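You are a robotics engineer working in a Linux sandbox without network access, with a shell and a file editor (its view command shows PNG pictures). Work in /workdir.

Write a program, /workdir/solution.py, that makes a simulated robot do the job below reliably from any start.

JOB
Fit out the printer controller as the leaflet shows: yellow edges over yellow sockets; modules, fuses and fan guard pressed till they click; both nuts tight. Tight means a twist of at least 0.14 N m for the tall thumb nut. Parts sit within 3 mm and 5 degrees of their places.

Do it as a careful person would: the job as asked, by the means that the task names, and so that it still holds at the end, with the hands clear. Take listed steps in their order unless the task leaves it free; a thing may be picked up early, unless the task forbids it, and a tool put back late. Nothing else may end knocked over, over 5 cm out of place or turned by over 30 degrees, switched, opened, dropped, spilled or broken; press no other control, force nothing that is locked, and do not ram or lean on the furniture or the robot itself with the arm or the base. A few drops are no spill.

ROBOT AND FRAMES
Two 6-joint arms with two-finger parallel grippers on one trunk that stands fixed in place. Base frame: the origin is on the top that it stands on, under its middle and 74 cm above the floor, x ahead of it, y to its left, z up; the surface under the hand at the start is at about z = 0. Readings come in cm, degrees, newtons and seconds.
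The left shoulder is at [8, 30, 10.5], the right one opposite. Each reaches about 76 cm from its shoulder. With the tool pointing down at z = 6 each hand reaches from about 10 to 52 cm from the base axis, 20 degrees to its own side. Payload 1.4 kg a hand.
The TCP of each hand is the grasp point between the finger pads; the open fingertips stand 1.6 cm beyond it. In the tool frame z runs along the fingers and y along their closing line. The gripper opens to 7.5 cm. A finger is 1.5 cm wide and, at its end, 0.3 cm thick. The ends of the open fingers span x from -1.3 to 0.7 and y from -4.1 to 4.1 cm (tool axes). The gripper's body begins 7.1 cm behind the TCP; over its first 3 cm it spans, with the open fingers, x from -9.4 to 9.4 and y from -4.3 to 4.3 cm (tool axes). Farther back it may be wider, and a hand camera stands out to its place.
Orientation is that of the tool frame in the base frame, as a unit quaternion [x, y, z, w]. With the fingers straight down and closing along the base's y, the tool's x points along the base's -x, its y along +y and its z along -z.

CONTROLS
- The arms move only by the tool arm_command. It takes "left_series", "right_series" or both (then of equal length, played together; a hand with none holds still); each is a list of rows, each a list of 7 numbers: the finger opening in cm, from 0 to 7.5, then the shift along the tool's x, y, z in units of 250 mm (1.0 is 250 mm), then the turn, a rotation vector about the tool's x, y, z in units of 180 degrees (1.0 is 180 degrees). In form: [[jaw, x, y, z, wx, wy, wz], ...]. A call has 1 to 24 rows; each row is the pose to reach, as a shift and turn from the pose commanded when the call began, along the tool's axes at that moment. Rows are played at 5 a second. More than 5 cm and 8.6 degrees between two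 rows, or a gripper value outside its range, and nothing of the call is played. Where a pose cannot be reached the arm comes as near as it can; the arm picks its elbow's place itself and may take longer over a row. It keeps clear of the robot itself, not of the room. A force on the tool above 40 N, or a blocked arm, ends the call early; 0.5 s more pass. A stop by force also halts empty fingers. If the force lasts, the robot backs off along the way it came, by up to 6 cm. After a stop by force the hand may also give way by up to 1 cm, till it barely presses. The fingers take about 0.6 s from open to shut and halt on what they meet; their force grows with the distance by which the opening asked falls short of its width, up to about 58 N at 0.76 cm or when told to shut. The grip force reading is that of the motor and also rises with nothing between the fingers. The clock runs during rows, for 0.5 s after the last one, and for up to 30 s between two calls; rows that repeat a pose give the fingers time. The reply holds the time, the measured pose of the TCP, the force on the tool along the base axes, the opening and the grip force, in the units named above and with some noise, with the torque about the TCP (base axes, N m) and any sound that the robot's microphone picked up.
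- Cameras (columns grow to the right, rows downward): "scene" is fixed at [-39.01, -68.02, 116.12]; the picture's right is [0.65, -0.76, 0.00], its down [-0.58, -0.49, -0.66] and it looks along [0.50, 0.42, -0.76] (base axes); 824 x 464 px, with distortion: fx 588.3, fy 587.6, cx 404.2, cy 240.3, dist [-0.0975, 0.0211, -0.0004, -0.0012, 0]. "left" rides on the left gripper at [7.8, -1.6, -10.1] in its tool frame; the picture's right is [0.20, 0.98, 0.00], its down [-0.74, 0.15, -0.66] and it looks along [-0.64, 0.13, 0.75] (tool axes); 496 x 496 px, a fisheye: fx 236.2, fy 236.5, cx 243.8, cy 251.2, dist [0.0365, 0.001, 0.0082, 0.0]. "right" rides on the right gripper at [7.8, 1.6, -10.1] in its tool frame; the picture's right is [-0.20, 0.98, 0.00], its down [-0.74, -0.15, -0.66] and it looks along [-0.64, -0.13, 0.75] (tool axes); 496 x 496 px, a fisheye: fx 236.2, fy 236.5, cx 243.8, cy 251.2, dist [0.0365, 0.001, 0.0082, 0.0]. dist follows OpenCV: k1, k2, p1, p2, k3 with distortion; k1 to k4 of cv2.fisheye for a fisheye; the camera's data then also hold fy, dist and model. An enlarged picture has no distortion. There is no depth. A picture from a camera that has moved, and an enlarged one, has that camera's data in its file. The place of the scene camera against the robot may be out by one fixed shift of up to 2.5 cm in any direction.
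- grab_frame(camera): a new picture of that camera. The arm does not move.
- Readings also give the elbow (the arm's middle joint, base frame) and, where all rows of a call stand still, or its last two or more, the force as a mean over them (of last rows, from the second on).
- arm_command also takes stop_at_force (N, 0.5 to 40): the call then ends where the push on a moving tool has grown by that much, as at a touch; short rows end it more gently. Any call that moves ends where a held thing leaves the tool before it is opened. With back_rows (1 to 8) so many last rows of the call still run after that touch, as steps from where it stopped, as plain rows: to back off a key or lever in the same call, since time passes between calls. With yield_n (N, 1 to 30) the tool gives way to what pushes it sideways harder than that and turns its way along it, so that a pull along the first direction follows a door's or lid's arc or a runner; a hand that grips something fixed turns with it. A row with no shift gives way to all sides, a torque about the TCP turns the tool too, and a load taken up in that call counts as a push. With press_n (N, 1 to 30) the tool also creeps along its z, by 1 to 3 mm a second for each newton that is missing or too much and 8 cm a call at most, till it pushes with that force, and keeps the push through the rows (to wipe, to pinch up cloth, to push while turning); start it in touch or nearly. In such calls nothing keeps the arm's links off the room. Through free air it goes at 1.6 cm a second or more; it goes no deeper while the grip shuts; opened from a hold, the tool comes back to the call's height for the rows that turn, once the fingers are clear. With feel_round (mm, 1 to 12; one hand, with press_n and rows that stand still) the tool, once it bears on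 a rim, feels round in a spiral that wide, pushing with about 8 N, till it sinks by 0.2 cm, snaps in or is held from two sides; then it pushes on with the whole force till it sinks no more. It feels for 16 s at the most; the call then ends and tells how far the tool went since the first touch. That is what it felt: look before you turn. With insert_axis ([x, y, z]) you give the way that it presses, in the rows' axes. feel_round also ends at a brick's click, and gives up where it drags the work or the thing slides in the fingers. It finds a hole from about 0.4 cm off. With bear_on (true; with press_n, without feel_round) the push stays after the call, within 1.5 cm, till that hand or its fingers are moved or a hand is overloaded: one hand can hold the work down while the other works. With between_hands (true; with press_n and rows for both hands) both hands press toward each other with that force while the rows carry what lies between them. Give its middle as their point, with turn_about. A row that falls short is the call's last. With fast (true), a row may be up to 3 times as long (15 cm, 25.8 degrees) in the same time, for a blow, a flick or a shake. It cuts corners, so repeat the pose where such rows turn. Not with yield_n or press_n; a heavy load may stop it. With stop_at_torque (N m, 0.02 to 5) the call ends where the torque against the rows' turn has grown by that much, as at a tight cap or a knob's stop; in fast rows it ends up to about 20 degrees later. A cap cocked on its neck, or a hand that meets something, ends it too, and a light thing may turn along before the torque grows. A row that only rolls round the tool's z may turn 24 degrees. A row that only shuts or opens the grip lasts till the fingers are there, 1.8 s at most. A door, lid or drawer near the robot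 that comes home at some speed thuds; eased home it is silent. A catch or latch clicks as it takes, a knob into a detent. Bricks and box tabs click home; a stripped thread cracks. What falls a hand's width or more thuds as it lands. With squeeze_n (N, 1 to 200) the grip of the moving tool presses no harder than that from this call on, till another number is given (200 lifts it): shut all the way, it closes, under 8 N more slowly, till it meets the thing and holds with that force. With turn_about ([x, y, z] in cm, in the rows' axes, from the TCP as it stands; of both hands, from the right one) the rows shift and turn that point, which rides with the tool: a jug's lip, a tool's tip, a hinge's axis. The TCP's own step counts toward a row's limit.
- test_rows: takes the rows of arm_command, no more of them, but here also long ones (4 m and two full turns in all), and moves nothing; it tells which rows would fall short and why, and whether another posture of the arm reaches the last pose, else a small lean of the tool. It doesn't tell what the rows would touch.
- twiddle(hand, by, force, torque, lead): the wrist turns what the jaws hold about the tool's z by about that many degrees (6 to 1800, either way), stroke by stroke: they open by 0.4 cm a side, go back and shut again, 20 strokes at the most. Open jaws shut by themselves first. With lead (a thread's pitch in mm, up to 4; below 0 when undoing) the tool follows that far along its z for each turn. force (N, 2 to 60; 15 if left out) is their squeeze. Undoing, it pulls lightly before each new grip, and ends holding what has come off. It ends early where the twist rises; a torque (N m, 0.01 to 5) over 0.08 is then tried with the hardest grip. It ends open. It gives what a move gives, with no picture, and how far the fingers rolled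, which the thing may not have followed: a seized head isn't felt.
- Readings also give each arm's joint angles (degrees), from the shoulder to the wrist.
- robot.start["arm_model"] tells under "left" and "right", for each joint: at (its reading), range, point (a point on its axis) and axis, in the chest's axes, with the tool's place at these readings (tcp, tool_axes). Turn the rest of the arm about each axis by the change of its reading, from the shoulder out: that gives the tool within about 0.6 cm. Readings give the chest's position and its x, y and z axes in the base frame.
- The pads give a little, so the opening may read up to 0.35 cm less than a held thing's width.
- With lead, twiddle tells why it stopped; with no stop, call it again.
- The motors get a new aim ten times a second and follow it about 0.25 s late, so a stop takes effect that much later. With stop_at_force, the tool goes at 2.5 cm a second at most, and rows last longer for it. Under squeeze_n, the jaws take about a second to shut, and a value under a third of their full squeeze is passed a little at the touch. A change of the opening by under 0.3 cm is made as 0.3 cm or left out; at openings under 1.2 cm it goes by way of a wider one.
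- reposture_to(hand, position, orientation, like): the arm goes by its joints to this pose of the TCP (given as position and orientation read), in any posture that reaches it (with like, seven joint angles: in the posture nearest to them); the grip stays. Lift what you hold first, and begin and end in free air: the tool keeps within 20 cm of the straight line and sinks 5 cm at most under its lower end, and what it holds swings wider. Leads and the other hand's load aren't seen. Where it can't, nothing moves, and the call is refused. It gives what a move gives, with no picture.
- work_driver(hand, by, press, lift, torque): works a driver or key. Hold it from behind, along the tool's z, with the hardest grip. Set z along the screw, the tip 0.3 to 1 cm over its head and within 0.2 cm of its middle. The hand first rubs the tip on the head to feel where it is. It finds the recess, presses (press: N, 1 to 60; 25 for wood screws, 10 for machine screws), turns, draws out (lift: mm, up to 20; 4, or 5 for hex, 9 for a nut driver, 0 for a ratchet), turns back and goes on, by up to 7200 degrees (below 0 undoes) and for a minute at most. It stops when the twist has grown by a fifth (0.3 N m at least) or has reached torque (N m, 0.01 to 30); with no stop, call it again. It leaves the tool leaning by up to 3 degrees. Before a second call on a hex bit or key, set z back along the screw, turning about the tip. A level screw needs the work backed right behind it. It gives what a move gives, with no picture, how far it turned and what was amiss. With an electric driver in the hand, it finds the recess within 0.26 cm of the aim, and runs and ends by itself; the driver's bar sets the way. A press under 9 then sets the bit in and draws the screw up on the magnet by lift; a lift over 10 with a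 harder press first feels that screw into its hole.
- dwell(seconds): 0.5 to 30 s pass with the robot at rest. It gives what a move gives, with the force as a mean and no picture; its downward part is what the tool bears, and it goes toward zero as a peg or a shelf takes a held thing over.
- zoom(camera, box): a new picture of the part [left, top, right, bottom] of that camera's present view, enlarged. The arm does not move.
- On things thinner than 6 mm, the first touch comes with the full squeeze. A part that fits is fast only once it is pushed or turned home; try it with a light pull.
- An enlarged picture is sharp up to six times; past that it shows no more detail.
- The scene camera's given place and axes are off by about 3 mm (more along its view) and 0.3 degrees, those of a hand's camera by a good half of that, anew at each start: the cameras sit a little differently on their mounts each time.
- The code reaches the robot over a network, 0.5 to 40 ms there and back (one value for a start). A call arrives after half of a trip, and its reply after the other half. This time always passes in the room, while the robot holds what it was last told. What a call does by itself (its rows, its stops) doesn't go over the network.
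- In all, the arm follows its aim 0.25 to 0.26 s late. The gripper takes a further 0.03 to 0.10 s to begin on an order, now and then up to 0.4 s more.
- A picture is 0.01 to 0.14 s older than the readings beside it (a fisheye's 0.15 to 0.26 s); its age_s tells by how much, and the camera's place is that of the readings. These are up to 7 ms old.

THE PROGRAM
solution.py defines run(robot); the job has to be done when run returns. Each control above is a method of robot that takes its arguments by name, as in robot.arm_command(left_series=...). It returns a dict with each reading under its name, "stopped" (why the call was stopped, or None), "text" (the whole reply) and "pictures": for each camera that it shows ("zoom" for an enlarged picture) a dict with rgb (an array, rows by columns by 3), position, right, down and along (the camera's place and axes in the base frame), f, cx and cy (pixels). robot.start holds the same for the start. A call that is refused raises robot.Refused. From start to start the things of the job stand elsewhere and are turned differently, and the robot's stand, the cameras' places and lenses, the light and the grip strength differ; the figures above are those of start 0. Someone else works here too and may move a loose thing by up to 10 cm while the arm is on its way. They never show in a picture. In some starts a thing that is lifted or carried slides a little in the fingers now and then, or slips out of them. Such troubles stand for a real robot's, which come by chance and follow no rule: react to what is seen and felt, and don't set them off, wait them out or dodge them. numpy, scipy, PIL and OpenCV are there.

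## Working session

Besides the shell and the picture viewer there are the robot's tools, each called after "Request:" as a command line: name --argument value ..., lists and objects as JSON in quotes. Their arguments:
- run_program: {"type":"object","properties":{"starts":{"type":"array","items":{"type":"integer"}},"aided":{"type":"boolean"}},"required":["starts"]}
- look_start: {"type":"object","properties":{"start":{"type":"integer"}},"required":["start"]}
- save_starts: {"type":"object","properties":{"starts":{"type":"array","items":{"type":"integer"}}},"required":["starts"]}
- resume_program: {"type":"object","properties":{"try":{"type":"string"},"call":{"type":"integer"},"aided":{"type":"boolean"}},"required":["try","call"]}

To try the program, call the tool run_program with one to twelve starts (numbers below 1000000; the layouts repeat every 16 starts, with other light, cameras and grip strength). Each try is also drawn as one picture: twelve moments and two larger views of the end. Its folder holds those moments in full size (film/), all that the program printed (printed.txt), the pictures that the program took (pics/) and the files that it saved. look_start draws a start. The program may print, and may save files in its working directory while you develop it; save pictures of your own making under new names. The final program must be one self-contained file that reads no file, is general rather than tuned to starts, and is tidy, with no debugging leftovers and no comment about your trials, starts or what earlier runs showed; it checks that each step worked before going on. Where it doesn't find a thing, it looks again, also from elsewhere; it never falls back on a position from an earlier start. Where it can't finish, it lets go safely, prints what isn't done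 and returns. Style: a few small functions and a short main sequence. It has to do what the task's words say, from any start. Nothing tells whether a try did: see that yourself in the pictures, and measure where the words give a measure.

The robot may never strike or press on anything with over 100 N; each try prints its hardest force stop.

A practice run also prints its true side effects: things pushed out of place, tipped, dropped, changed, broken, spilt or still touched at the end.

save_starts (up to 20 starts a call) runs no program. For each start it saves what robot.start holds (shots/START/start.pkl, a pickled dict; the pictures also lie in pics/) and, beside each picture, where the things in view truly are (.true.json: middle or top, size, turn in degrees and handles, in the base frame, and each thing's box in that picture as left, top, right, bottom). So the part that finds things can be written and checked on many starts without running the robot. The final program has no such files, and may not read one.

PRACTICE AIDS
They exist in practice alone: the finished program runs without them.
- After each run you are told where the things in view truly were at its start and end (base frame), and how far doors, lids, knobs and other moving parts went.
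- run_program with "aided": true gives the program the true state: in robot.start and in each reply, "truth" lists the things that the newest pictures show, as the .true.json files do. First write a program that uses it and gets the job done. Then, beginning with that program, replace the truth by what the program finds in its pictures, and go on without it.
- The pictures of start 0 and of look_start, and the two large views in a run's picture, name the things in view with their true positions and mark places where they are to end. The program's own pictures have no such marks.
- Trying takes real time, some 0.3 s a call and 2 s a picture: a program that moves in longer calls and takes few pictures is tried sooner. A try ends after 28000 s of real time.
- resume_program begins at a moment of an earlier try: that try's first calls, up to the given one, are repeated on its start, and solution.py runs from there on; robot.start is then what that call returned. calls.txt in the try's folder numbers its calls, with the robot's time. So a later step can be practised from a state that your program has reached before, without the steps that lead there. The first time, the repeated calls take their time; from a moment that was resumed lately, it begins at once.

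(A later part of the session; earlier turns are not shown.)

```bash
cd /workdir; cat src/e_kinds* src/i_bench* src/l_grasps*
```

```text
# ---------------------------------------------------------------- kinds of parts, and the leaflet's steps

def turns(count):
    return turn(Z, np.arange(count) * 360 / count)


@dataclass(eq=False)
class Kind:
    name: str
    shape: Shape
    looks: dict  # square cm of each colour that it shows on the chart, the telling one first
    lying_height: float  # of its middle, as it lies about
    top: tuple  # taken from above: the height of the fingertips, and its widths along x and y there
    side: tuple = ()  # taken from the side: the height of the fingers' edge, and its widths there
    ways_round: int = 1  # in how many turns about its z it fits
    entry: float = 0.6  # how far above its place it first meets what takes it
    clicks: bool = True
    rises: tuple = (0,)  # how much higher it may also be taken from above
    most_lean: float = 42  # of the tool that fits it
    reversible: bool = False
    seating: float = 0.35  # how far above its place it may be, once it has gone in

    @property
    def symmetries(self):
        return turns(self.ways_round)

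    @property
    def likenesses(self):
        """All turns that leave it looking the same."""
        return np.concatenate([self.symmetries @ turn(X, flip, self.shape.centre) for flip in (0, 180)[: 1 + self.reversible]])


def driver(name, colour):
    return Kind(name, Shape(driver_solids(colour)), {colour: 2.2, "yellow": 0.6}, 0.9, (1.4, 1.4, 1.07), (1.2, 2.03, 1.51), rises=(0, 0.25))


def fuse(colour):
    return Kind(f"{colour} fuse", Shape(fuse_solids(colour), 0.07), {colour: 2.2}, 0.4, (1.25, 0.5, 1.9), (1.15, 0.38, 1.9), 2, rises=(0, 0.15))


AXIS_DRIVER, FEED_DRIVER = driver("axis driver", "blue"), driver("feed driver", "red")
GREEN_FUSE, RED_FUSE = fuse("green"), fuse("red")
RELAY = Kind("relay", Shape(relay_solids()), dict(dull=3.8, yellow=0.2), 0.9, (1.55, 1.87, 1.56), (1.4, 1.87, 1.56), rises=(0, 0.25))
RADIO = Kind("radio", Shape(radio_solids()), dict(blue=1.8, dull=4.3), 0.9, (0.35, 2.89, 2.39), (1.2, 2.89, 2.39), rises=(0, 0.35))
LID = Kind("lid", Shape(lid_solids(), 0.2), dict(teal=12, dull=3), 3.1, (3.45, 4.8, 4.8), (), 2, 1.47, False)
NUT = Kind("thumb nut", Shape(nut_solids()), dict(dull=6, yellow=0.3), 1, (2.9, 1.92, 1.92), (2.2, 1.92, 1.92), 24, 0.8, False, most_lean=7, seating=0.68)
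FAN = Kind("fan", Shape(fan_solids()), dict(dull=13), 0.5, (0.15, 4.02, 4.02), (0.9, 4.02, 4.02), 4, 1.6, False)
GUARD = Kind("fan guard", Shape(guard_solids()), dict(yellow=17), 0.4, (0.12, 4.2, 4.2), (), 2, reversible=True)
KINDS = [AXIS_DRIVER, FEED_DRIVER, RELAY, RADIO, GREEN_FUSE, RED_FUSE, LID, NUT, FAN, GUARD]
ALIKE = [{AXIS_DRIVER, RADIO, RELAY, NUT, FAN}, {FEED_DRIVER, RED_FUSE}]
BOARD = Shape(board_solids(), 0.15)
LEAFLET = Shape(placed(turn(Y, -63), [box(14.85, 0, 29.7, 42, -0.1, 0, "light")]), 0.5)

LID_REST = 1.6
STEPS = ([(AXIS_DRIVER, (*spot, SEATED)) for spot in DRIVER_SPOTS[:3]] + [(FEED_DRIVER, (*DRIVER_SPOTS[3], SEATED))]
         + [(RELAY, (*spot, SEATED)) for spot in RELAY_SPOTS] + [(RADIO, (*RADIO_SPOT, SEATED))]
         + [(GREEN_FUSE, (*FUSE_SPOTS["green"], SEATED)), (RED_FUSE, (*FUSE_SPOTS["red"], SEATED))]
         + [(LID, (0, 0, LID_REST)), (NUT, (0, STUD_Y, 2.3)), (NUT, (0, -STUD_Y, 2.3))]
         + [(FAN, (0, 0, LID_REST + 4.59)), (GUARD, (0, 0, LID_REST + 5.59))])
# ---------------------------------------------------------------- the bench, and getting about over it

CRUISE, FAR = 7.5, 51.5  # the height that clears all parts; where tall things may begin


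class Bench:
    """Both arms and all that is known about the room."""

    def __init__(self, robot):
        self.arms = [Arm(robot, side) for side in ("left", "right")]
        self.arms[0].other, self.arms[1].other = self.arms[::-1]
        self.chart, self.random = Chart(), np.random.default_rng(0)
        self.board, self.leaflet, self.fitted, self.notes = None, None, [], []

    def note(self, point, kind):
        """Remembers what lies at a point: a kind of part, or None."""
        self.forget(point)
        self.notes.append((point, kind))

    def forget(self, point):
        self.notes = [note for note in self.notes if length(note[0][:2] - point[:2]) > 2.2]

    def nearest(self, point):
        return min(self.arms, key=lambda arm: length(arm.chain.points[0] - point))

    def fixtures(self, floor=0.0, visiting=None):
        """Solids to keep clear of. The far end of the bench is open only about a point that is to be visited."""
        solids = [box(0, 0, 400, 400, -10, floor, "wood"), rod(0, 0, 11, 0, 8, "dark"), box(-7, 0, 20, 9, 0, 90, "dark"),
                  box(90, 0, 40, 400, 0, 90, "grey")]
        lanes = [(0, 400)] if visiting is None or visiting[0] < FAR - 14 else [(visiting[1] + side * 115, 200) for side in (1, -1)]
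        solids += [box(FAR + 20, y, 40, wide, 0, 22, "grey") for y, wide in lanes]
        if self.lid_top():
            solids += placed(self.board, [box(0, 0, 6, 21, 0, self.lid_top() - 1.5, "light"), box(0, 0, 6, 6, 0, self.lid_top(), "teal")])
        if self.leaflet is None:
            return solids + [box(FAR + 15, 0, 40, 400, 0, 12, "grey")]
        return solids + placed(self.leaflet, [(*[np.array([(0, y, 0), (19.5, y, 0), (13.5, y, 26.7)])[::-1] for y in (-21.2, 21.2)], "light")])

    def gaps(self, arm, postures, solids, opening=None):
        """For each posture, how far the arm stays from the solids. Its upper arm may be low."""
        centres, radii = arm.spheres(np.asarray(postures), opening)
        return (Shape(solids, 99).clearance(centres) - radii)[..., 3:].min(-1)

    def folded(self, arm, postures):
        """Whether the hand comes near its own base or upper arm."""
        centres, radii = arm.spheres(np.asarray(postures))
        own = np.concatenate([centres[..., :5, :], np.broadcast_to(arm.limbs[0][1], centres[..., :1, :].shape)], -2)
        return (length(centres[..., 19:, None, :] - own[..., None, :, :]) - radii[19:, None]).min((-1, -2)) < 6

    def route(self, arm, start, goal, visiting=None):
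        """Corners of a clear way between two postures, or None."""
        solids = self.fixtures(CRUISE - 1.5, visiting) + arm.other.solids()
        margin = min(1.5, self.gaps(arm, [start, goal], solids).min() - 0.3)

        def clear(corners):
            postures = np.concatenate([np.linspace(a, b, int(abs(a - b).max() / 4) + 2) for a, b in itertools.pairwise(corners)])
            return (self.gaps(arm, postures, solids).min() > margin and arm.chain.slack(postures).min() > 0
                    and not self.folded(arm, postures[1:-1]).any())

        ways = [[start, goal]]
        for wander in np.linspace(0.1, 1.5, 120):
            lift = wander * (self.random.normal(size=6) * (12, 10, 10, 18, 18, 8) - (0, 25, 0, 15, 0, 0))
            shares = np.sort(self.random.uniform(-0.2, 1.2, self.random.integers(1, 3))).clip(0, 1)
            ways.append([start, *(start + share * (goal - start) + lift for share in shares), goal])
        return next(filter(clear, ways), None)

    def raised(self, arm, tools, opening=None):
        """Poses lifted till the fingers and their load clear all parts; far ones are also drawn in, to stay in reach."""
        centres, radii = arm.spheres(arm.motors, opening)
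        lowest = moved(tools, moved(inverse(arm.tool), centres[radii == 0]))[..., 2].min(-1)
        lift, outward = np.maximum(self.cruise(tools[..., :3, 3]) - lowest, 0), (tools[..., :3, 3] - arm.chain.points[0]) * (1, 1, 0)
        return pose(lift[..., None] * (Z - unit(outward) * np.clip(length(outward) / 12 - 2.8, 0, 0.8)[..., None])) @ tools

    def cruise(self, points):
        near_lid = self.lid_top() > 0 and length(points[..., :2] - self.board[:2, 3]) < 16
        return np.where(near_lid, self.lid_top() + 1.5, CRUISE)

    def lid_top(self):
        return LID_REST + 6.4 if any(kind is LID for kind, _ in self.fitted) else 0

    def travel(self, arm, tool):
        """Goes to a pose: straight up from among the parts, over them by a clear way, and straight down."""
        start, end = self.raised(arm, arm.tool), self.raised(arm, tool)
        first, last = arm.line(arm.tool, start) or [arm.motors], arm.line(end, tool)
        way = last and self.route(arm, first[-1], arm.solve(end), max(start[:3, 3], end[:3, 3], key=lambda point: point[0]))
        if not way:
            raise NoWay("no clear way")
        arm.play(arm.steps([arm.motors, *first, *way, *last]))

    def park(self, arm):
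        """Draws an arm back to its own side, out of the other's way."""
        x, y, _ = arm.chain.points[0]
        tool = pose((x + 21, 1.33 * y, 22)) @ turn(Z, 25 * np.sign(y)) @ turn(Y, 140)
        if apart(arm.tool, tool)[0] > 3:
            self.travel(arm, tool)

    def make_room(self, arm, tool):
        """Parks the other arm if it is near the way to a pose."""
        postures = np.linspace(arm.motors, arm.solve(self.raised(arm, tool)), 8)
        if not self.gaps(arm, postures, arm.other.solids()).min() > 7:
            self.park(arm.other)

    def viewpoints(self, arm, points, distances, slant=0.45, count=4000):
        """Reachable poses of the tool that each have one of the points in clear view."""
        points = np.reshape(points, (-1, 3))[self.random.integers(len(np.reshape(points, (-1, 3))), size=count)]
        backs = unit(self.random.normal(size=(count, 3)) * (slant, slant, 0) + Z)
        eyes = points + backs * self.random.uniform(*distances, (count, 1))
        tools = frame_along(-backs, self.random.normal(size=(count, 3)), eyes) @ turn(X, -26) @ inverse(arm.mount)
        tools = tools[arm.slack(tools) > 5]
        postures = arm.solve(tools)
        solids = self.fixtures(CRUISE) + arm.other.solids()
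        return tools[:600][(self.gaps(arm, postures[:600], solids) > 1.5) & ~self.folded(arm, postures[:600])]

    def effort(self, arm, tools):
        """About how many seconds it takes to get to poses."""
        return length((arm.solve(tools) - arm.motors) * (1.2, 1, 1, 1, 1, 1)) / 40

    def go_to_best(self, arm, tools, costs):
        for tool in tools[np.argsort(costs)[:4]]:
            with contextlib.suppress(NoWay):
                return self.travel(arm, tool)
        raise NoWay("nowhere to look from")
# ---------------------------------------------------------------- ways to hold a part
# A grasp is the tool's pose in the part's frame.

PITCHES, SPARE, EDGE = (0, 12, -12, 24, -24, 36, -36), 0.7, 0.58  # degrees; cm beside a part; half a fingertip's width
REACH_SLACK = 4  # degrees
PASSING, SHIFTING = 4, 30  # the costs of a pass from hand to hand, and of laying a part down to pick it anew


@dataclass
class Grasps:
    frames: np.ndarray
    widths: np.ndarray
    costs: np.ndarray

    def __getitem__(self, among):
        return Grasps(self.frames[among], self.widths[among], self.costs[among])

    def __add__(self, other):
        return Grasps(*(np.concatenate(pair) for pair in zip(vars(self).values(), vars(other).values())))

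    def plus(self, costs):
        """Those that further costs leave possible, the cheapest first."""
        costs = self.costs + costs
        return Grasps(self.frames, self.widths, costs)[np.argsort(costs)[: np.isfinite(costs).sum()]]


def gathered(entries):
    return Grasps(*map(np.array, zip(*entries)))


@functools.cache
def top_grasps(kind):
    height, *widths = kind.top
    return gathered((pose((*kind.shape.centre[:2], height + rise + EDGE * abs(np.sin(np.radians(pitch))))) @ turn(Z, yaw) @ DOWN
                     @ turn(Y, pitch) @ pose(-TIP * Z), widths[1 - round(yaw / 90) % 2], (pitch / 17) ** 2 + 8 * rise)
                    for yaw in range(0, 360, 30 if kind is NUT else 90) for pitch in PITCHES for rise in kind.rises)


@functools.cache
def side_grasps(kind):
    """The fingers reach in from a side of the part, or from under it; or they only take it by its ends, to shift it."""
    edge, *widths = kind.side
    entries = []
    for quarter, pitch, flip in itertools.product(range(4), PITCHES, (0, 180)):
        level = turn(Z, 90 * quarter) @ frame_along(-Y, Z)
        depth, width = widths[1 - quarter % 2], widths[quarter % 2]
        tool = turn(Z, flip) @ pose((0, 0, min(depth / 2, 0.6) - TIP))
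        entries.append((pose((*kind.shape.centre[:2], edge - EDGE)) @ level @ turn(Y, pitch) @ tool, width, (pitch / 25) ** 2))
        if not flip:
            entries.append((pose((*kind.shape.centre[:2], edge)) @ turn(Z, 90 * quarter) @ turn(Y, pitch) @ pose(-TIP * Z), depth, 2 + (pitch / 17) ** 2))
        if depth < 1 or kind.shape.radius < 1.8:
            entries.append((pose(kind.shape.centre) @ level @ turn(Z, 90) @ turn(Y, pitch) @ tool, kind.shape.sizes[2], 3 + (pitch / 25) ** 2))
    return gathered(entries)


def barred(possible):
    return np.where(possible, 0, np.inf)


def strain(bench, arm, tools, opening=None):
    """The cost of poses that take the joints near their limits, there or on the way down to them."""
    slack = np.min([arm.slack(poses) for poses in (tools, tools @ pose(-3 * Z), bench.raised(arm, tools @ pose(-3 * Z), opening))], 0)
    return barred(slack > REACH_SLACK) + 8 / np.maximum(slack, 1)


def fitting_costs(bench, arm, kind, place, grasps):
    """For each grasp: the cost of fitting the part with it, and the pose that the part then gets."""
    goals = bench.board @ pose(place) @ kind.symmetries
    tools = goals[:, None] @ grasps.frames
    lean = angle_between(grasps.frames[:, :3, 2], -Z)
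    costs = strain(bench, arm, tools, 3) + barred((lean < kind.most_lean) & (arm.slack(pose((kind.entry + 2) * Z) @ tools) > REACH_SLACK))
    if kind is NUT:  # the farther the wrist can roll from there, the better
        free = np.cumprod([np.roll(arm.slack(tools) > REACH_SLACK, k, 0) for k in range(13)], 0).sum(0)
        costs += barred(free > 3) + (13 - free) / 1.5 + abs(arm.chain.roll(arm.solve(tools)) + 90) / 30
    costs, shape = np.where(np.isnan(costs), np.inf, costs), board_shape(bench)
    best = costs.argmin(0)
    costs = costs.min(0)
    for k in np.flatnonzero(np.isfinite(costs)):
        spheres = np.concatenate([arm.hand_spheres(grasps.widths[k] + spare) for spare in (-0.1, 0.5)])
        room = shape.clearance(moved(inverse(bench.board) @ tools[best[k], k], spheres[:, :3])) - spheres[:, 3]
        costs[k] += barred(room.min() > -0.05 and room[spheres[:, 3] > 0].min() > 1)
    return costs, goals[best]


def fitting_grasps(bench, arm, kind, place):
    grasps = top_grasps(kind)
    return grasps.plus(fitting_costs(bench, arm, kind, place, grasps)[0])


def hidden_share(obstacles, eye, kind, frame):
    """How much of a part is hidden from an eye."""
    points = moved(frame, kind.shape.points[:: len(kind.shape.points) // 40])
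    return np.mean(obstacles.cast(eye, points - eye)[0] < 1)


def passing_costs(giver, kind, grasp, width, takes):
    """The cost of taking the part with each of some grasps while the giver has it in a grasp of its own."""
    hand = Shape(placed(grasp, giver.hand_solids(width) + fingers(round(width + 1, 1)).solids), 99)
    costs = []
    for frame, wide in zip(takes.frames, takes.widths):
        spheres = np.concatenate([giver.other.hand_spheres(wide + spare) for spare in (0, 2 * SPARE)])
        room = (hand.clearance(moved(frame, spheres[:, :3])) - spheres[:, 3]).min()
        hidden = hidden_share(hand, moved(frame, giver.other.mount[:3, 3] - 2 * Z), kind, np.eye(4))
        costs.append(barred(room > 0.05) + 0.3 / (0.1 + max(room, 0)) + 6 * hidden ** 2)
    return np.array(costs)


def useful_grasps(bench, arm, kind, place):
    """All grasps, each with the cost of what has to follow it: fitting, passing on, or laying down elsewhere."""
    grasps = top_grasps(kind) + side_grasps(kind) if kind.side else top_grasps(kind)
    takes = fitting_grasps(bench, arm.other, kind, place)[:10]
    costs = np.minimum(fitting_costs(bench, arm, kind, place, grasps)[0], SHIFTING)
    for k in np.flatnonzero(angle_between(grasps.frames[:, :3, 2], -Z) > 60):
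        passing = takes.costs + passing_costs(arm, kind, grasps.frames[k], grasps.widths[k], takes)
        costs[k] = min(costs[k], PASSING + passing.min(initial=np.inf))
    return grasps.plus(costs)


def picking_poses(kind, frame, grasps, opening):
    """Poses of the tool for a part that lies in some pose: the fingers are level and stay above the ground.
    Also how far that leaves them from where the grasps would have them (cm, degrees)."""
    tools = frame[..., None, :, :] @ grasps.frames
    tips, closing = moved(tools, TIP * Z), tools[..., :3, 1]
    across = unit(closing * (1, 1, 0) + 1e-9 * X)
    along = unit(tools[..., :3, 2] - (tools[..., :3, 2] * across).sum(-1, keepdims=True) * across)
    level = frame_along(along, np.cross(across, along), tips - TIP * along)
    heights = moved(frame, kind.shape.corners)[..., 2]
    ground = heights.min(-1) + np.clip(0.5 * np.ptp(heights, axis=-1) - 0.4, -0.1, 0.3)
    sunk = np.maximum(ground[..., None] - moved(level, fingers(opening).corners)[..., 2].min(-1), 0)
    return pose(sunk[..., None] * Z) @ level, sunk, angle_between(closing, across)


def picking_costs(bench, arm, kind, frame, grasps):
    """The cost of each grasp for a part that lies in some pose (or in each of several), by the arm's reach alone."""
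    tools, sunk, skew = picking_poses(kind, frame, grasps, 3.0)
    steep = angle_between(tools[..., :3, 2], -Z)
    return (strain(bench, arm, tools, 3) + barred((steep < 42) & (skew < (46 if kind is NUT else 36)) & (sunk < 0.9))
            + (skew / 20) ** 2 * (kind is not NUT) + 4 * sunk ** 2 + (steep / 25) ** 2), tools


def picking_pose(bench, kind, frame, grasp):
    """The tool's pose for one grasp, raised if the fingers would meet higher ground beside the part; also by how much."""
    tool = picking_poses(kind, frame, grasp, 3.0)[0][0]
    points = moved(tool, np.concatenate([finger_points(round(grasp.widths[0] + spare, 1))[:, :3] for spare in (0, 2 * SPARE)]))
    levels = bench.chart.at(bench.chart.colours["level"], points)
    rise = (levels + 0.15 - points[:, 2])[levels > moved(frame, kind.shape.corners)[:, 2].min() + 0.25].max(initial=0)
    return pose(rise * Z) @ tool, rise


def picking_grasps(bench, arm, kind, frame, grasps):
    """The grasps that can pick a part where it lies, clear of all about it, the best first."""
    grasps = grasps.plus(picking_costs(bench, arm, kind, frame, grasps)[0])[:40]
    centre, top, costs = middle(kind, frame), moved(frame, kind.shape.corners)[:, 2].max(), []
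    heights, fixed = bench.chart.heights(centre, kind.shape.radius + 0.8), bench.fixtures(-3, centre)
    for k, width in enumerate(grasps.widths):
        (tool, rise), opening = picking_pose(bench, kind, frame, grasps[[k]]), min(width + 2 * SPARE, WIDEST)
        centres, radii = (values[7:] for values in arm.spheres(arm.solve(tool), opening))
        lows = centres[:, 2] - radii
        room = board_shape(bench).clearance(moved(inverse(bench.board), centres[radii == 0] + 0.15 * Z)).min()
        clash = np.maximum(bench.chart.at(heights, centres) - lows, 0).max()
        costs.append(barred(bench.gaps(arm, arm.solve(tool), fixed, opening) > 0.7 and lows[radii > 0].min() > 0.8
                            and not bench.folded(arm, arm.solve(tool)))
                     + 4 * clash + 40 * max(-room, 0) + 5 * rise + 150 * max(lows.min() + 0.35 - top, 0))
    return grasps.plus(np.array(costs))
```

```bash
cd /workdir; cat src/k_finding* src/m_handling* src/o_main*
```

```text
# ---------------------------------------------------------------- finding a part

SURE, LIKELY, SEEN = 0.42, 0.3, 0.25  # shares of a part's edges that show: beyond doubt, enough to name it, enough to follow it


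def middle(kind, frame):
    return moved(frame, kind.shape.centre)


def look_at(bench, arm, point, distances=(20, 33)):
    """Brings a camera near a point, somewhat aslant, and takes what it shows into the chart."""
    if abs(point[1] - arm.other.tool[1, 3]) < 45:
        bench.park(arm.other)
    tools = bench.viewpoints(arm, point, distances)
    rays = (tools @ arm.mount)[:, :3, 3] - point
    bench.go_to_best(arm, tools, bench.effort(arm, tools) + length(rays) / 3 + abs(angle_between(rays, Z) - 25) / 8)
    bench.chart.add(bench_view(bench, arm))


def grounded(bench, kind, eye, frame):
    """A pose slid along the line of sight till the part rests on what is under it."""
    centre, lowest = middle(kind, frame), moved(frame, kind.shape.corners)[:, 2].min()
    rise = np.clip(lowest, -0.1, bench.chart.ground(centre, kind.shape.radius) + 0.1) - lowest
    return pose((centre - eye) * rise / (centre - eye)[2]) @ frame


def is_loose(bench, kind, eye, frame):
    """Whether a part could be lying like this, and isn't one of those that have been fitted."""
    fitted = [moved(bench.board, place) for _, place in bench.fitted]
    return (apart(frame, grounded(bench, kind, eye, frame))[0] < 0.07 * length(frame[:3, 3] - eye)
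            and all(length(frame[:3, 3] - place) > 0.8 for place in fitted))


def identify(bench, arm, kind, point):
    """The kind of the part at a point, which is thought to be of the kind given, and its pose; or None, None."""
    view, best = arm.close_view(point, 1.2 * kind.shape.radius + 2), (0, None, None)
    rivals = [other for other in KINDS if other is not kind and {kind, other} <= next((group for group in ALIKE if kind in group), set())]
    for other in [kind, *rivals]:
        centre = point + (other.lying_height - 0.6) * Z
        seen = search(view, other.shape, centre, other.symmetries, 0.8 + 0.15 * other.shape.radius, True)
        worth, odds = merit(view, other.shape, seen), np.concatenate(colour_odds(view, other.shape, seen.frame))
        if worth > (LIKELY if other.shape.radius < 2.5 else SURE) and odds.mean() > 0.2 and is_loose(bench, other, view.eye, seen.frame):
            likes = grounded(bench, other, view.eye, seen.frame) @ other.likenesses
            best = max(best, (worth * odds.mean() * other.shape.radius, other, likes[likes[:, 2, 2].argmax()]), key=lambda entry: entry[0])
    return best[1:]


def inspect(bench, arm, kind, point):
    """Looks for a part about a point; gives its pose, or None. What else is found there is noted."""
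    look_at(bench, arm, point, (30, 40) if kind is LID else (20, 33))
    nearby = [spot for spot in bench.chart.spots(kind) if length(spot[:2] - point[:2]) < 2 + 0.3 * kind.shape.radius]
    point = min(nearby, key=lambda spot: length(spot - point), default=point)
    found, frame = identify(bench, arm, kind, point)
    bench.note(point if found is None else middle(found, frame) - (found.lying_height - 0.6) * Z, found)
    return frame if found is kind else None


def leads(bench, kind):
    """Points to look at: where the kind was seen, then likely spots that haven't been looked at."""
    spots = [spot for spot in bench.chart.spots(kind) if all(length(spot[:2] - point[:2]) > 2.2 for point, _ in bench.notes)]
    return [point for point, found in bench.notes[::-1] if found is kind] + spots


def find(bench, kind):
    """A loose part's pose, and the arm that saw it."""
    for _ in range(3):
        for _ in range(9):
            points = leads(bench, kind)
            if not points:
                break
            arm = bench.nearest(points[0])
            bench.note(points[0], None)
            with contextlib.suppress(NoWay):
                frame = inspect(bench, arm, kind, points[0])
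                if frame is not None:
                    return arm, frame
        chart_anew(bench)
    raise DeadEnd("a part isn't to be found")


def tilted(kind, frame, axis, step, count):
    """A pose, and the same turned about its middle by up to so many steps either way."""
    return turn(axis, step * np.array(sorted(range(-count, count + 1), key=abs)), middle(kind, frame)) @ frame


def follow(view, kind, guesses, spread, lying=False):
    """A part's pose near the first of some guesses."""
    shape, guess = kind.shape, guesses[0]

    def oddness(frame):
        return lying * shape.tilt(frame) + min(apart(like(kind, frame, guess), guess)[1], 50)

    seen = track(view, shape, guesses, spread, tries=3)
    if lying and shape.tilt(seen.frame) > 8:
        seen = ranked(view, shape, [seen, track(view, shape, [shape.laid_level(seen.frame)], 0.8)], oddness)[0]
    if seen.share < SURE:
        seen = ranked(view, shape, [seen, search(view, shape, middle(kind, guess), kind.symmetries, spread, lying)], oddness)[0]
    if kind.ways_round == 1:
        turned = fit(view, shape, seen.frame @ turn(Z, 180, shape.centre * (0, 1, 0)), 0.1)
        seen = turned if turned.share > seen.share + 0.06 else seen
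    if seen.share < SEEN or colour_match(view, shape, seen.frame) < 0.005:
        raise Setback("a part is out of sight")
    return like(kind, seen.frame, guess)


def like(kind, frame, guess):
    """Of the poses in which a part looks the same as in one, the nearest to a guess."""
    likes = frame @ kind.likenesses
    return likes[apart(likes, guess)[1].argmin()]
# ---------------------------------------------------------------- picking up, passing on and laying down

def squared(kind, held):
    """How a part sits between the fingers once they have turned it square and pushed it to their middle."""
    closing = held[1, :3]
    face = np.eye(3)[abs(closing).argmax()] * np.sign(closing)
    face = held[:3, :3] @ (unit(closing * (1, 1, 0)) if kind is NUT and not face[2] else face)
    centre = middle(kind, held)
    return pose(-centre[1] * Y) @ turn_onto(face, Y, centre) @ held


def let_go(arm, spare=SPARE):
    arm.load = None
    arm.grip(arm.gap + 0.3 + 2 * spare)


def look_in_hand(bench, arm):
    """Finds out how the load sits between the fingers, if need be before another background. What is edge-on between
    them can't be judged from there, and what can't be seen is taken to be as it was."""
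    kind = arm.load
    for _ in range(3 * (arm.gap > 0.6)):
        view = arm.close_view(middle(kind, arm.part), 1.2 * kind.shape.radius + 0.6)
        try:
            arm.held = inverse(arm.tool) @ follow(view, kind, tilted(kind, arm.part, arm.tool[:3, 1], 14, 2), 0.7)
            return
        except Setback:
            tools = bench.viewpoints(arm, arm.tool[:3, 3] * (1, 1, 0), (24, 36))
            bench.go_to_best(arm, tools, abs(bench.effort(arm, tools) - 1.5))


def close_in(arm, kind, frame, aim, locate):
    """Brings the open fingers about a part, looking at it on the way. Aim gives the tool's pose for the part's, and
    locate gives the part's pose from a picture and a guess."""
    for back in (1.8, 1.8, 1.8, 0):
        view = arm.close_view(middle(kind, frame), 1.2 * kind.shape.radius + 1.5)
        before, frame = frame, locate(view, frame)
        if apart(before, frame)[1] > 35:
            raise Setback("a part lies otherwise than it seemed")
        tool = aim(frame)
        if length((moved(inverse(tool), moved(arm.tool, TIP * Z)))[:2]) < 0.25 and apart(arm.tool, tool)[0] < 2.4 or not back:
            break
        arm.slide(tool @ pose(-back * Z))
    arm.settle(tool, 0.12, 2)
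    return frame


def take_hold(arm, kind, frame, width, aim, locate):
    """Closes in on a part and shuts the fingers on it. Where that fails the hand is open and drawn back."""
    opening = arm.opening
    try:
        frame = close_in(arm, kind, frame, aim, locate)
        arm.grip(0)
        if not max(width - 0.7, EMPTY) < arm.gap < width + 0.9:
            raise Setback("the fingers didn't meet a part")
    except Setback:
        arm.grip(opening)
        arm.back_off(4)
        raise
    arm.load, arm.held = kind, squared(kind, inverse(arm.tool) @ frame)


def pick_up(bench, kind, options):
    """Finds a part and lifts it with the arm and grasp that serve best. That grasp then counts as a little worse."""
    arm, frame = find(bench, kind)
    choices = [(each, picking_grasps(bench, each, kind, frame, options[each])) for each in bench.arms]
    arm, grasps = min(choices, key=lambda choice: choice[1].costs.min(initial=np.inf) - 0.5 * (choice[0] is arm))
    if not len(grasps.costs):
        raise Setback("a part lies out of reach")
    grasp = grasps[:1]
    options[arm] = options[arm].plus(3.0 * (apart(options[arm].frames, grasp.frames[0])[1] < 15))

    def aim(seen):
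        return picking_pose(bench, kind, seen, grasp)[0]

    def locate(view, guess):
        return grounded(bench, kind, view.eye, follow(view, kind, tilted(kind, guess, Z, 12, 1), 1.5, True))

    bench.make_room(arm, aim(frame))
    arm.opening = min(grasp.widths[0] + 2 * SPARE, WIDEST)
    bench.travel(arm, aim(frame) @ pose(-3 * Z))
    take_hold(arm, kind, frame, grasp.widths[0], aim, locate)
    bench.chart.clear(middle(kind, arm.part), kind.shape.radius + 1.2)
    bench.forget(middle(kind, arm.part))
    arm.slide(pose(3 * Z) @ arm.tool)
    return arm


def meeting_places(bench, giver, takes, count=8000):
    """Poses of a held part in mid-air, with the number of a grasp for the other hand, the handiest first."""
    taker = giver.other
    frames = pose(bench.random.uniform((16, -24, 9), (44, 24, 20), (count, 3)), Rotation.random(count, rng=bench.random).as_matrix())
    frames = frames[giver.slack(frames @ inverse(giver.held)) > 8]
    gives, tools = frames @ inverse(giver.held), frames[:, None] @ takes.frames
    slack = np.minimum(taker.slack(tools), taker.slack(tools @ pose(-5 * Z)))
    slack = np.minimum(slack, np.minimum(giver.slack(gives), giver.slack(gives @ pose(-5 * Z)))[:, None])
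    over_board = np.maximum(16 - length(frames[:, :2, 3] - bench.board[:2, 3]), 0)
    costs = takes.costs + barred(slack > 7) + 30 / np.maximum(slack, 1) + (frames[:, 2, 3] / 5 + over_board / 5 + bench.effort(giver, gives) / 2)[:, None]
    for number, k in zip(*np.unravel_index(np.argsort(costs, axis=None)[: min(np.isfinite(costs).sum(), 150)], costs.shape)):
        giving, taking = giver.solve(gives[number]), taker.solve(tools[number, k] @ pose(np.outer((0, -5), Z)))
        fixed = bench.fixtures(CRUISE - 1)
        if (bench.gaps(giver, giving, fixed + taker.link_solids(taking[0])) > 1 and not bench.folded(giver, giving)
                and bench.gaps(taker, taking, fixed + giver.link_solids(giving), 3).min() > 1 and not bench.folded(taker, taking).any()):
            yield frames[number], k


def hand_over(bench, giver, place):
    """Passes the load to the other hand, in a grasp to fit it with; False where there is none."""
    kind, taker = giver.load, giver.other
    takes = fitting_grasps(bench, taker, kind, place)
    takes = takes.plus(passing_costs(giver, kind, inverse(giver.held), giver.gap + 0.15, takes) + bench.random.uniform(0, 0.5, len(takes.costs)))[:8]
    frame, k = next(meeting_places(bench, giver, takes), (None, None))
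    if frame is None:
        return False

    def locate(view, guess):
        """The giver knows better how the part is turned, and about as well how far away it is."""
        seen = follow(view, kind, tilted(kind, guess, giver.tool[:3, 1], 12, 1), 1.2)
        ray, shift = unit(middle(kind, seen) - view.eye), middle(kind, seen) - middle(kind, giver.part)
        attitude = between(giver.part, seen, 0.3 if apart(giver.part, seen)[1] < 35 else 1)
        return pose(middle(kind, seen) - middle(kind, attitude) - ray * (shift @ ray - np.clip(0.5 * shift @ ray, -0.2, 0.2))) @ attitude

    bench.make_room(giver, frame @ inverse(giver.held))
    bench.travel(giver, frame @ inverse(giver.held))
    look_in_hand(bench, giver)
    taker.opening = takes.widths[k] + 2 * SPARE
    bench.travel(taker, giver.part @ takes.frames[k] @ pose(-4.5 * Z))
    take_hold(taker, kind, giver.part, takes.widths[k], lambda seen: seen @ takes.frames[k], locate)
    let_go(giver, 0.4)
    giver.back_off(5)
    return True


def laying_places(bench, arm, options, count=900):
    """Poses on open ground in which an arm can lay its load, and what they cost; the handiest to pick it from first."""
    kind, room = arm.load, bench.chart.room()
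    points = bench.random.uniform((14, -52, 0), (47, 52, 0), (20 * count, 3))
    points = points[np.argsort(-np.minimum(bench.chart.at(room, points), kind.shape.radius + 3), kind="stable")[:count]]
    level = inverse(frame_along(np.array([X, Y, Z, -X, -Y, -Z]), (0.6, 0.5, 0.4)))
    attitude = level[(level @ inverse(arm.held))[:, 2, 2].argmin()]
    frames = pose(points) @ turn(Z, bench.random.uniform(0, 360, count)) @ attitude @ pose(-kind.shape.centre)
    frames = pose(-moved(frames, kind.shape.corners)[..., 2].min(-1)[:, None] * Z) @ frames
    frames = frames[np.isfinite(strain(bench, arm, frames @ inverse(arm.held)))]
    tools, centres, further = frames @ inverse(arm.held), middle(kind, frames), []
    for each in bench.arms:
        grasps = options[each][angle_between((attitude @ options[each].frames)[:, :3, 2], -Z) < 42][:24]
        further.append((grasps.costs + picking_costs(bench, each, kind, frames, grasps)[0]).min(-1, initial=2 * SHIFTING))
    costs = (strain(bench, arm, tools) + bench.effort(arm, tools) / 3 + length(centres - 25 * X) / 10
             + 3 * np.maximum(kind.shape.radius + 3 - bench.chart.at(room, centres), 0)
             + barred((bench.gaps(arm, arm.solve(tools), bench.fixtures(-1.5)) > 0.5) & ~bench.folded(arm, arm.solve(tools))))
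    order = np.argsort(costs + np.min(further, 0))[: np.isfinite(costs).sum()]
    return frames[order], costs[order]


def lay_down(bench, arm, options):
    """Lays the load where it can be picked better. The fingers open by degrees, so that it doesn't roll."""
    kind, (frames, costs) = arm.load, laying_places(bench, arm, options)
    if not len(frames):
        raise Setback("there is nowhere to lay a part")
    picking = [min(picking_grasps(bench, each, kind, frame, options[each]).costs.min(initial=2 * SHIFTING) for each in bench.arms) for frame in frames[:12]]
    tool = frames[np.argmin(costs[:12] + picking)] @ inverse(arm.held)
    bench.make_room(arm, tool)
    bench.travel(arm, pose(1.8 * Z) @ tool)
    arm.press(-Z, 1.5, 14)
    bench.note(np.r_[middle(kind, arm.part)[:2], 0.6], kind)
    let_go(arm, 0.05)
    let_go(arm, 0.4)
    arm.back_off(3)


def fetch(bench, kind, place, options):
    """Ends with an arm that holds a part so that it can fit it; gives that arm and the pose for the part."""
    for _ in range(7):
        arm = next((arm for arm in bench.arms if arm.load), None) or pick_up(bench, kind, options)
        look_in_hand(bench, arm)
        costs, goals = fitting_costs(bench, arm, kind, place, gathered([(inverse(arm.held), arm.gap + 0.15, 0)]))
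        if np.isfinite(costs[0]):
            return arm, goals[0]
        if not hand_over(bench, arm, place):
            lay_down(bench, arm, options)
    raise Setback("a part can't be taken the right way")
# ---------------------------------------------------------------- the job

def take_stock(bench):
    """A part that has slipped out is to be looked for under the hand that had it, and no empty hand stays shut."""
    for arm in bench.arms:
        if arm.load:
            try:
                arm.grip(0)
            except Setback:
                bench.note(np.r_[middle(arm.load, arm.part)[:2], 0.6], arm.load)
                arm.load = None
        if not arm.load and not arm.opening:
            let_go(arm)


def persist(bench, action, tries):
    """Does something, and takes it up again after each setback."""
    for _ in range(tries - 1):
        try:
            return action()
        except Setback:
            take_stock(bench)
    return action()


def do_step(bench, kind, place):
    options = {arm: useful_grasps(bench, arm, kind, place) for arm in bench.arms}
    persist(bench, lambda: Fitting(bench, *fetch(bench, kind, place, options)).carry_out(), 10)
    bench.fitted.append((kind, place))


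def clear_hands(bench):
    """Lays down what is still held, and takes both hands away from the work."""
    take_stock(bench)
    for arm in bench.arms:
        with contextlib.suppress(Setback):
            if arm.load:
                persist(bench, lambda: arm.load and lay_down(bench, arm, {each: top_grasps(arm.load) for each in bench.arms}), 3)
            persist(bench, lambda: bench.park(arm), 3)


def run(robot):
    bench = Bench(robot)
    try:
        first_look(bench, robot.start["pictures"])
        persist(bench, lambda: get_bearings(bench), 3)
        for kind, place in STEPS:
            do_step(bench, kind, place)
    except (Setback, DeadEnd) as trouble:
        print(f"Stopped, as {trouble}. Not fitted:", ", ".join(kind.name for kind, _ in STEPS[len(bench.fitted):]))
    clear_hands(bench)
```

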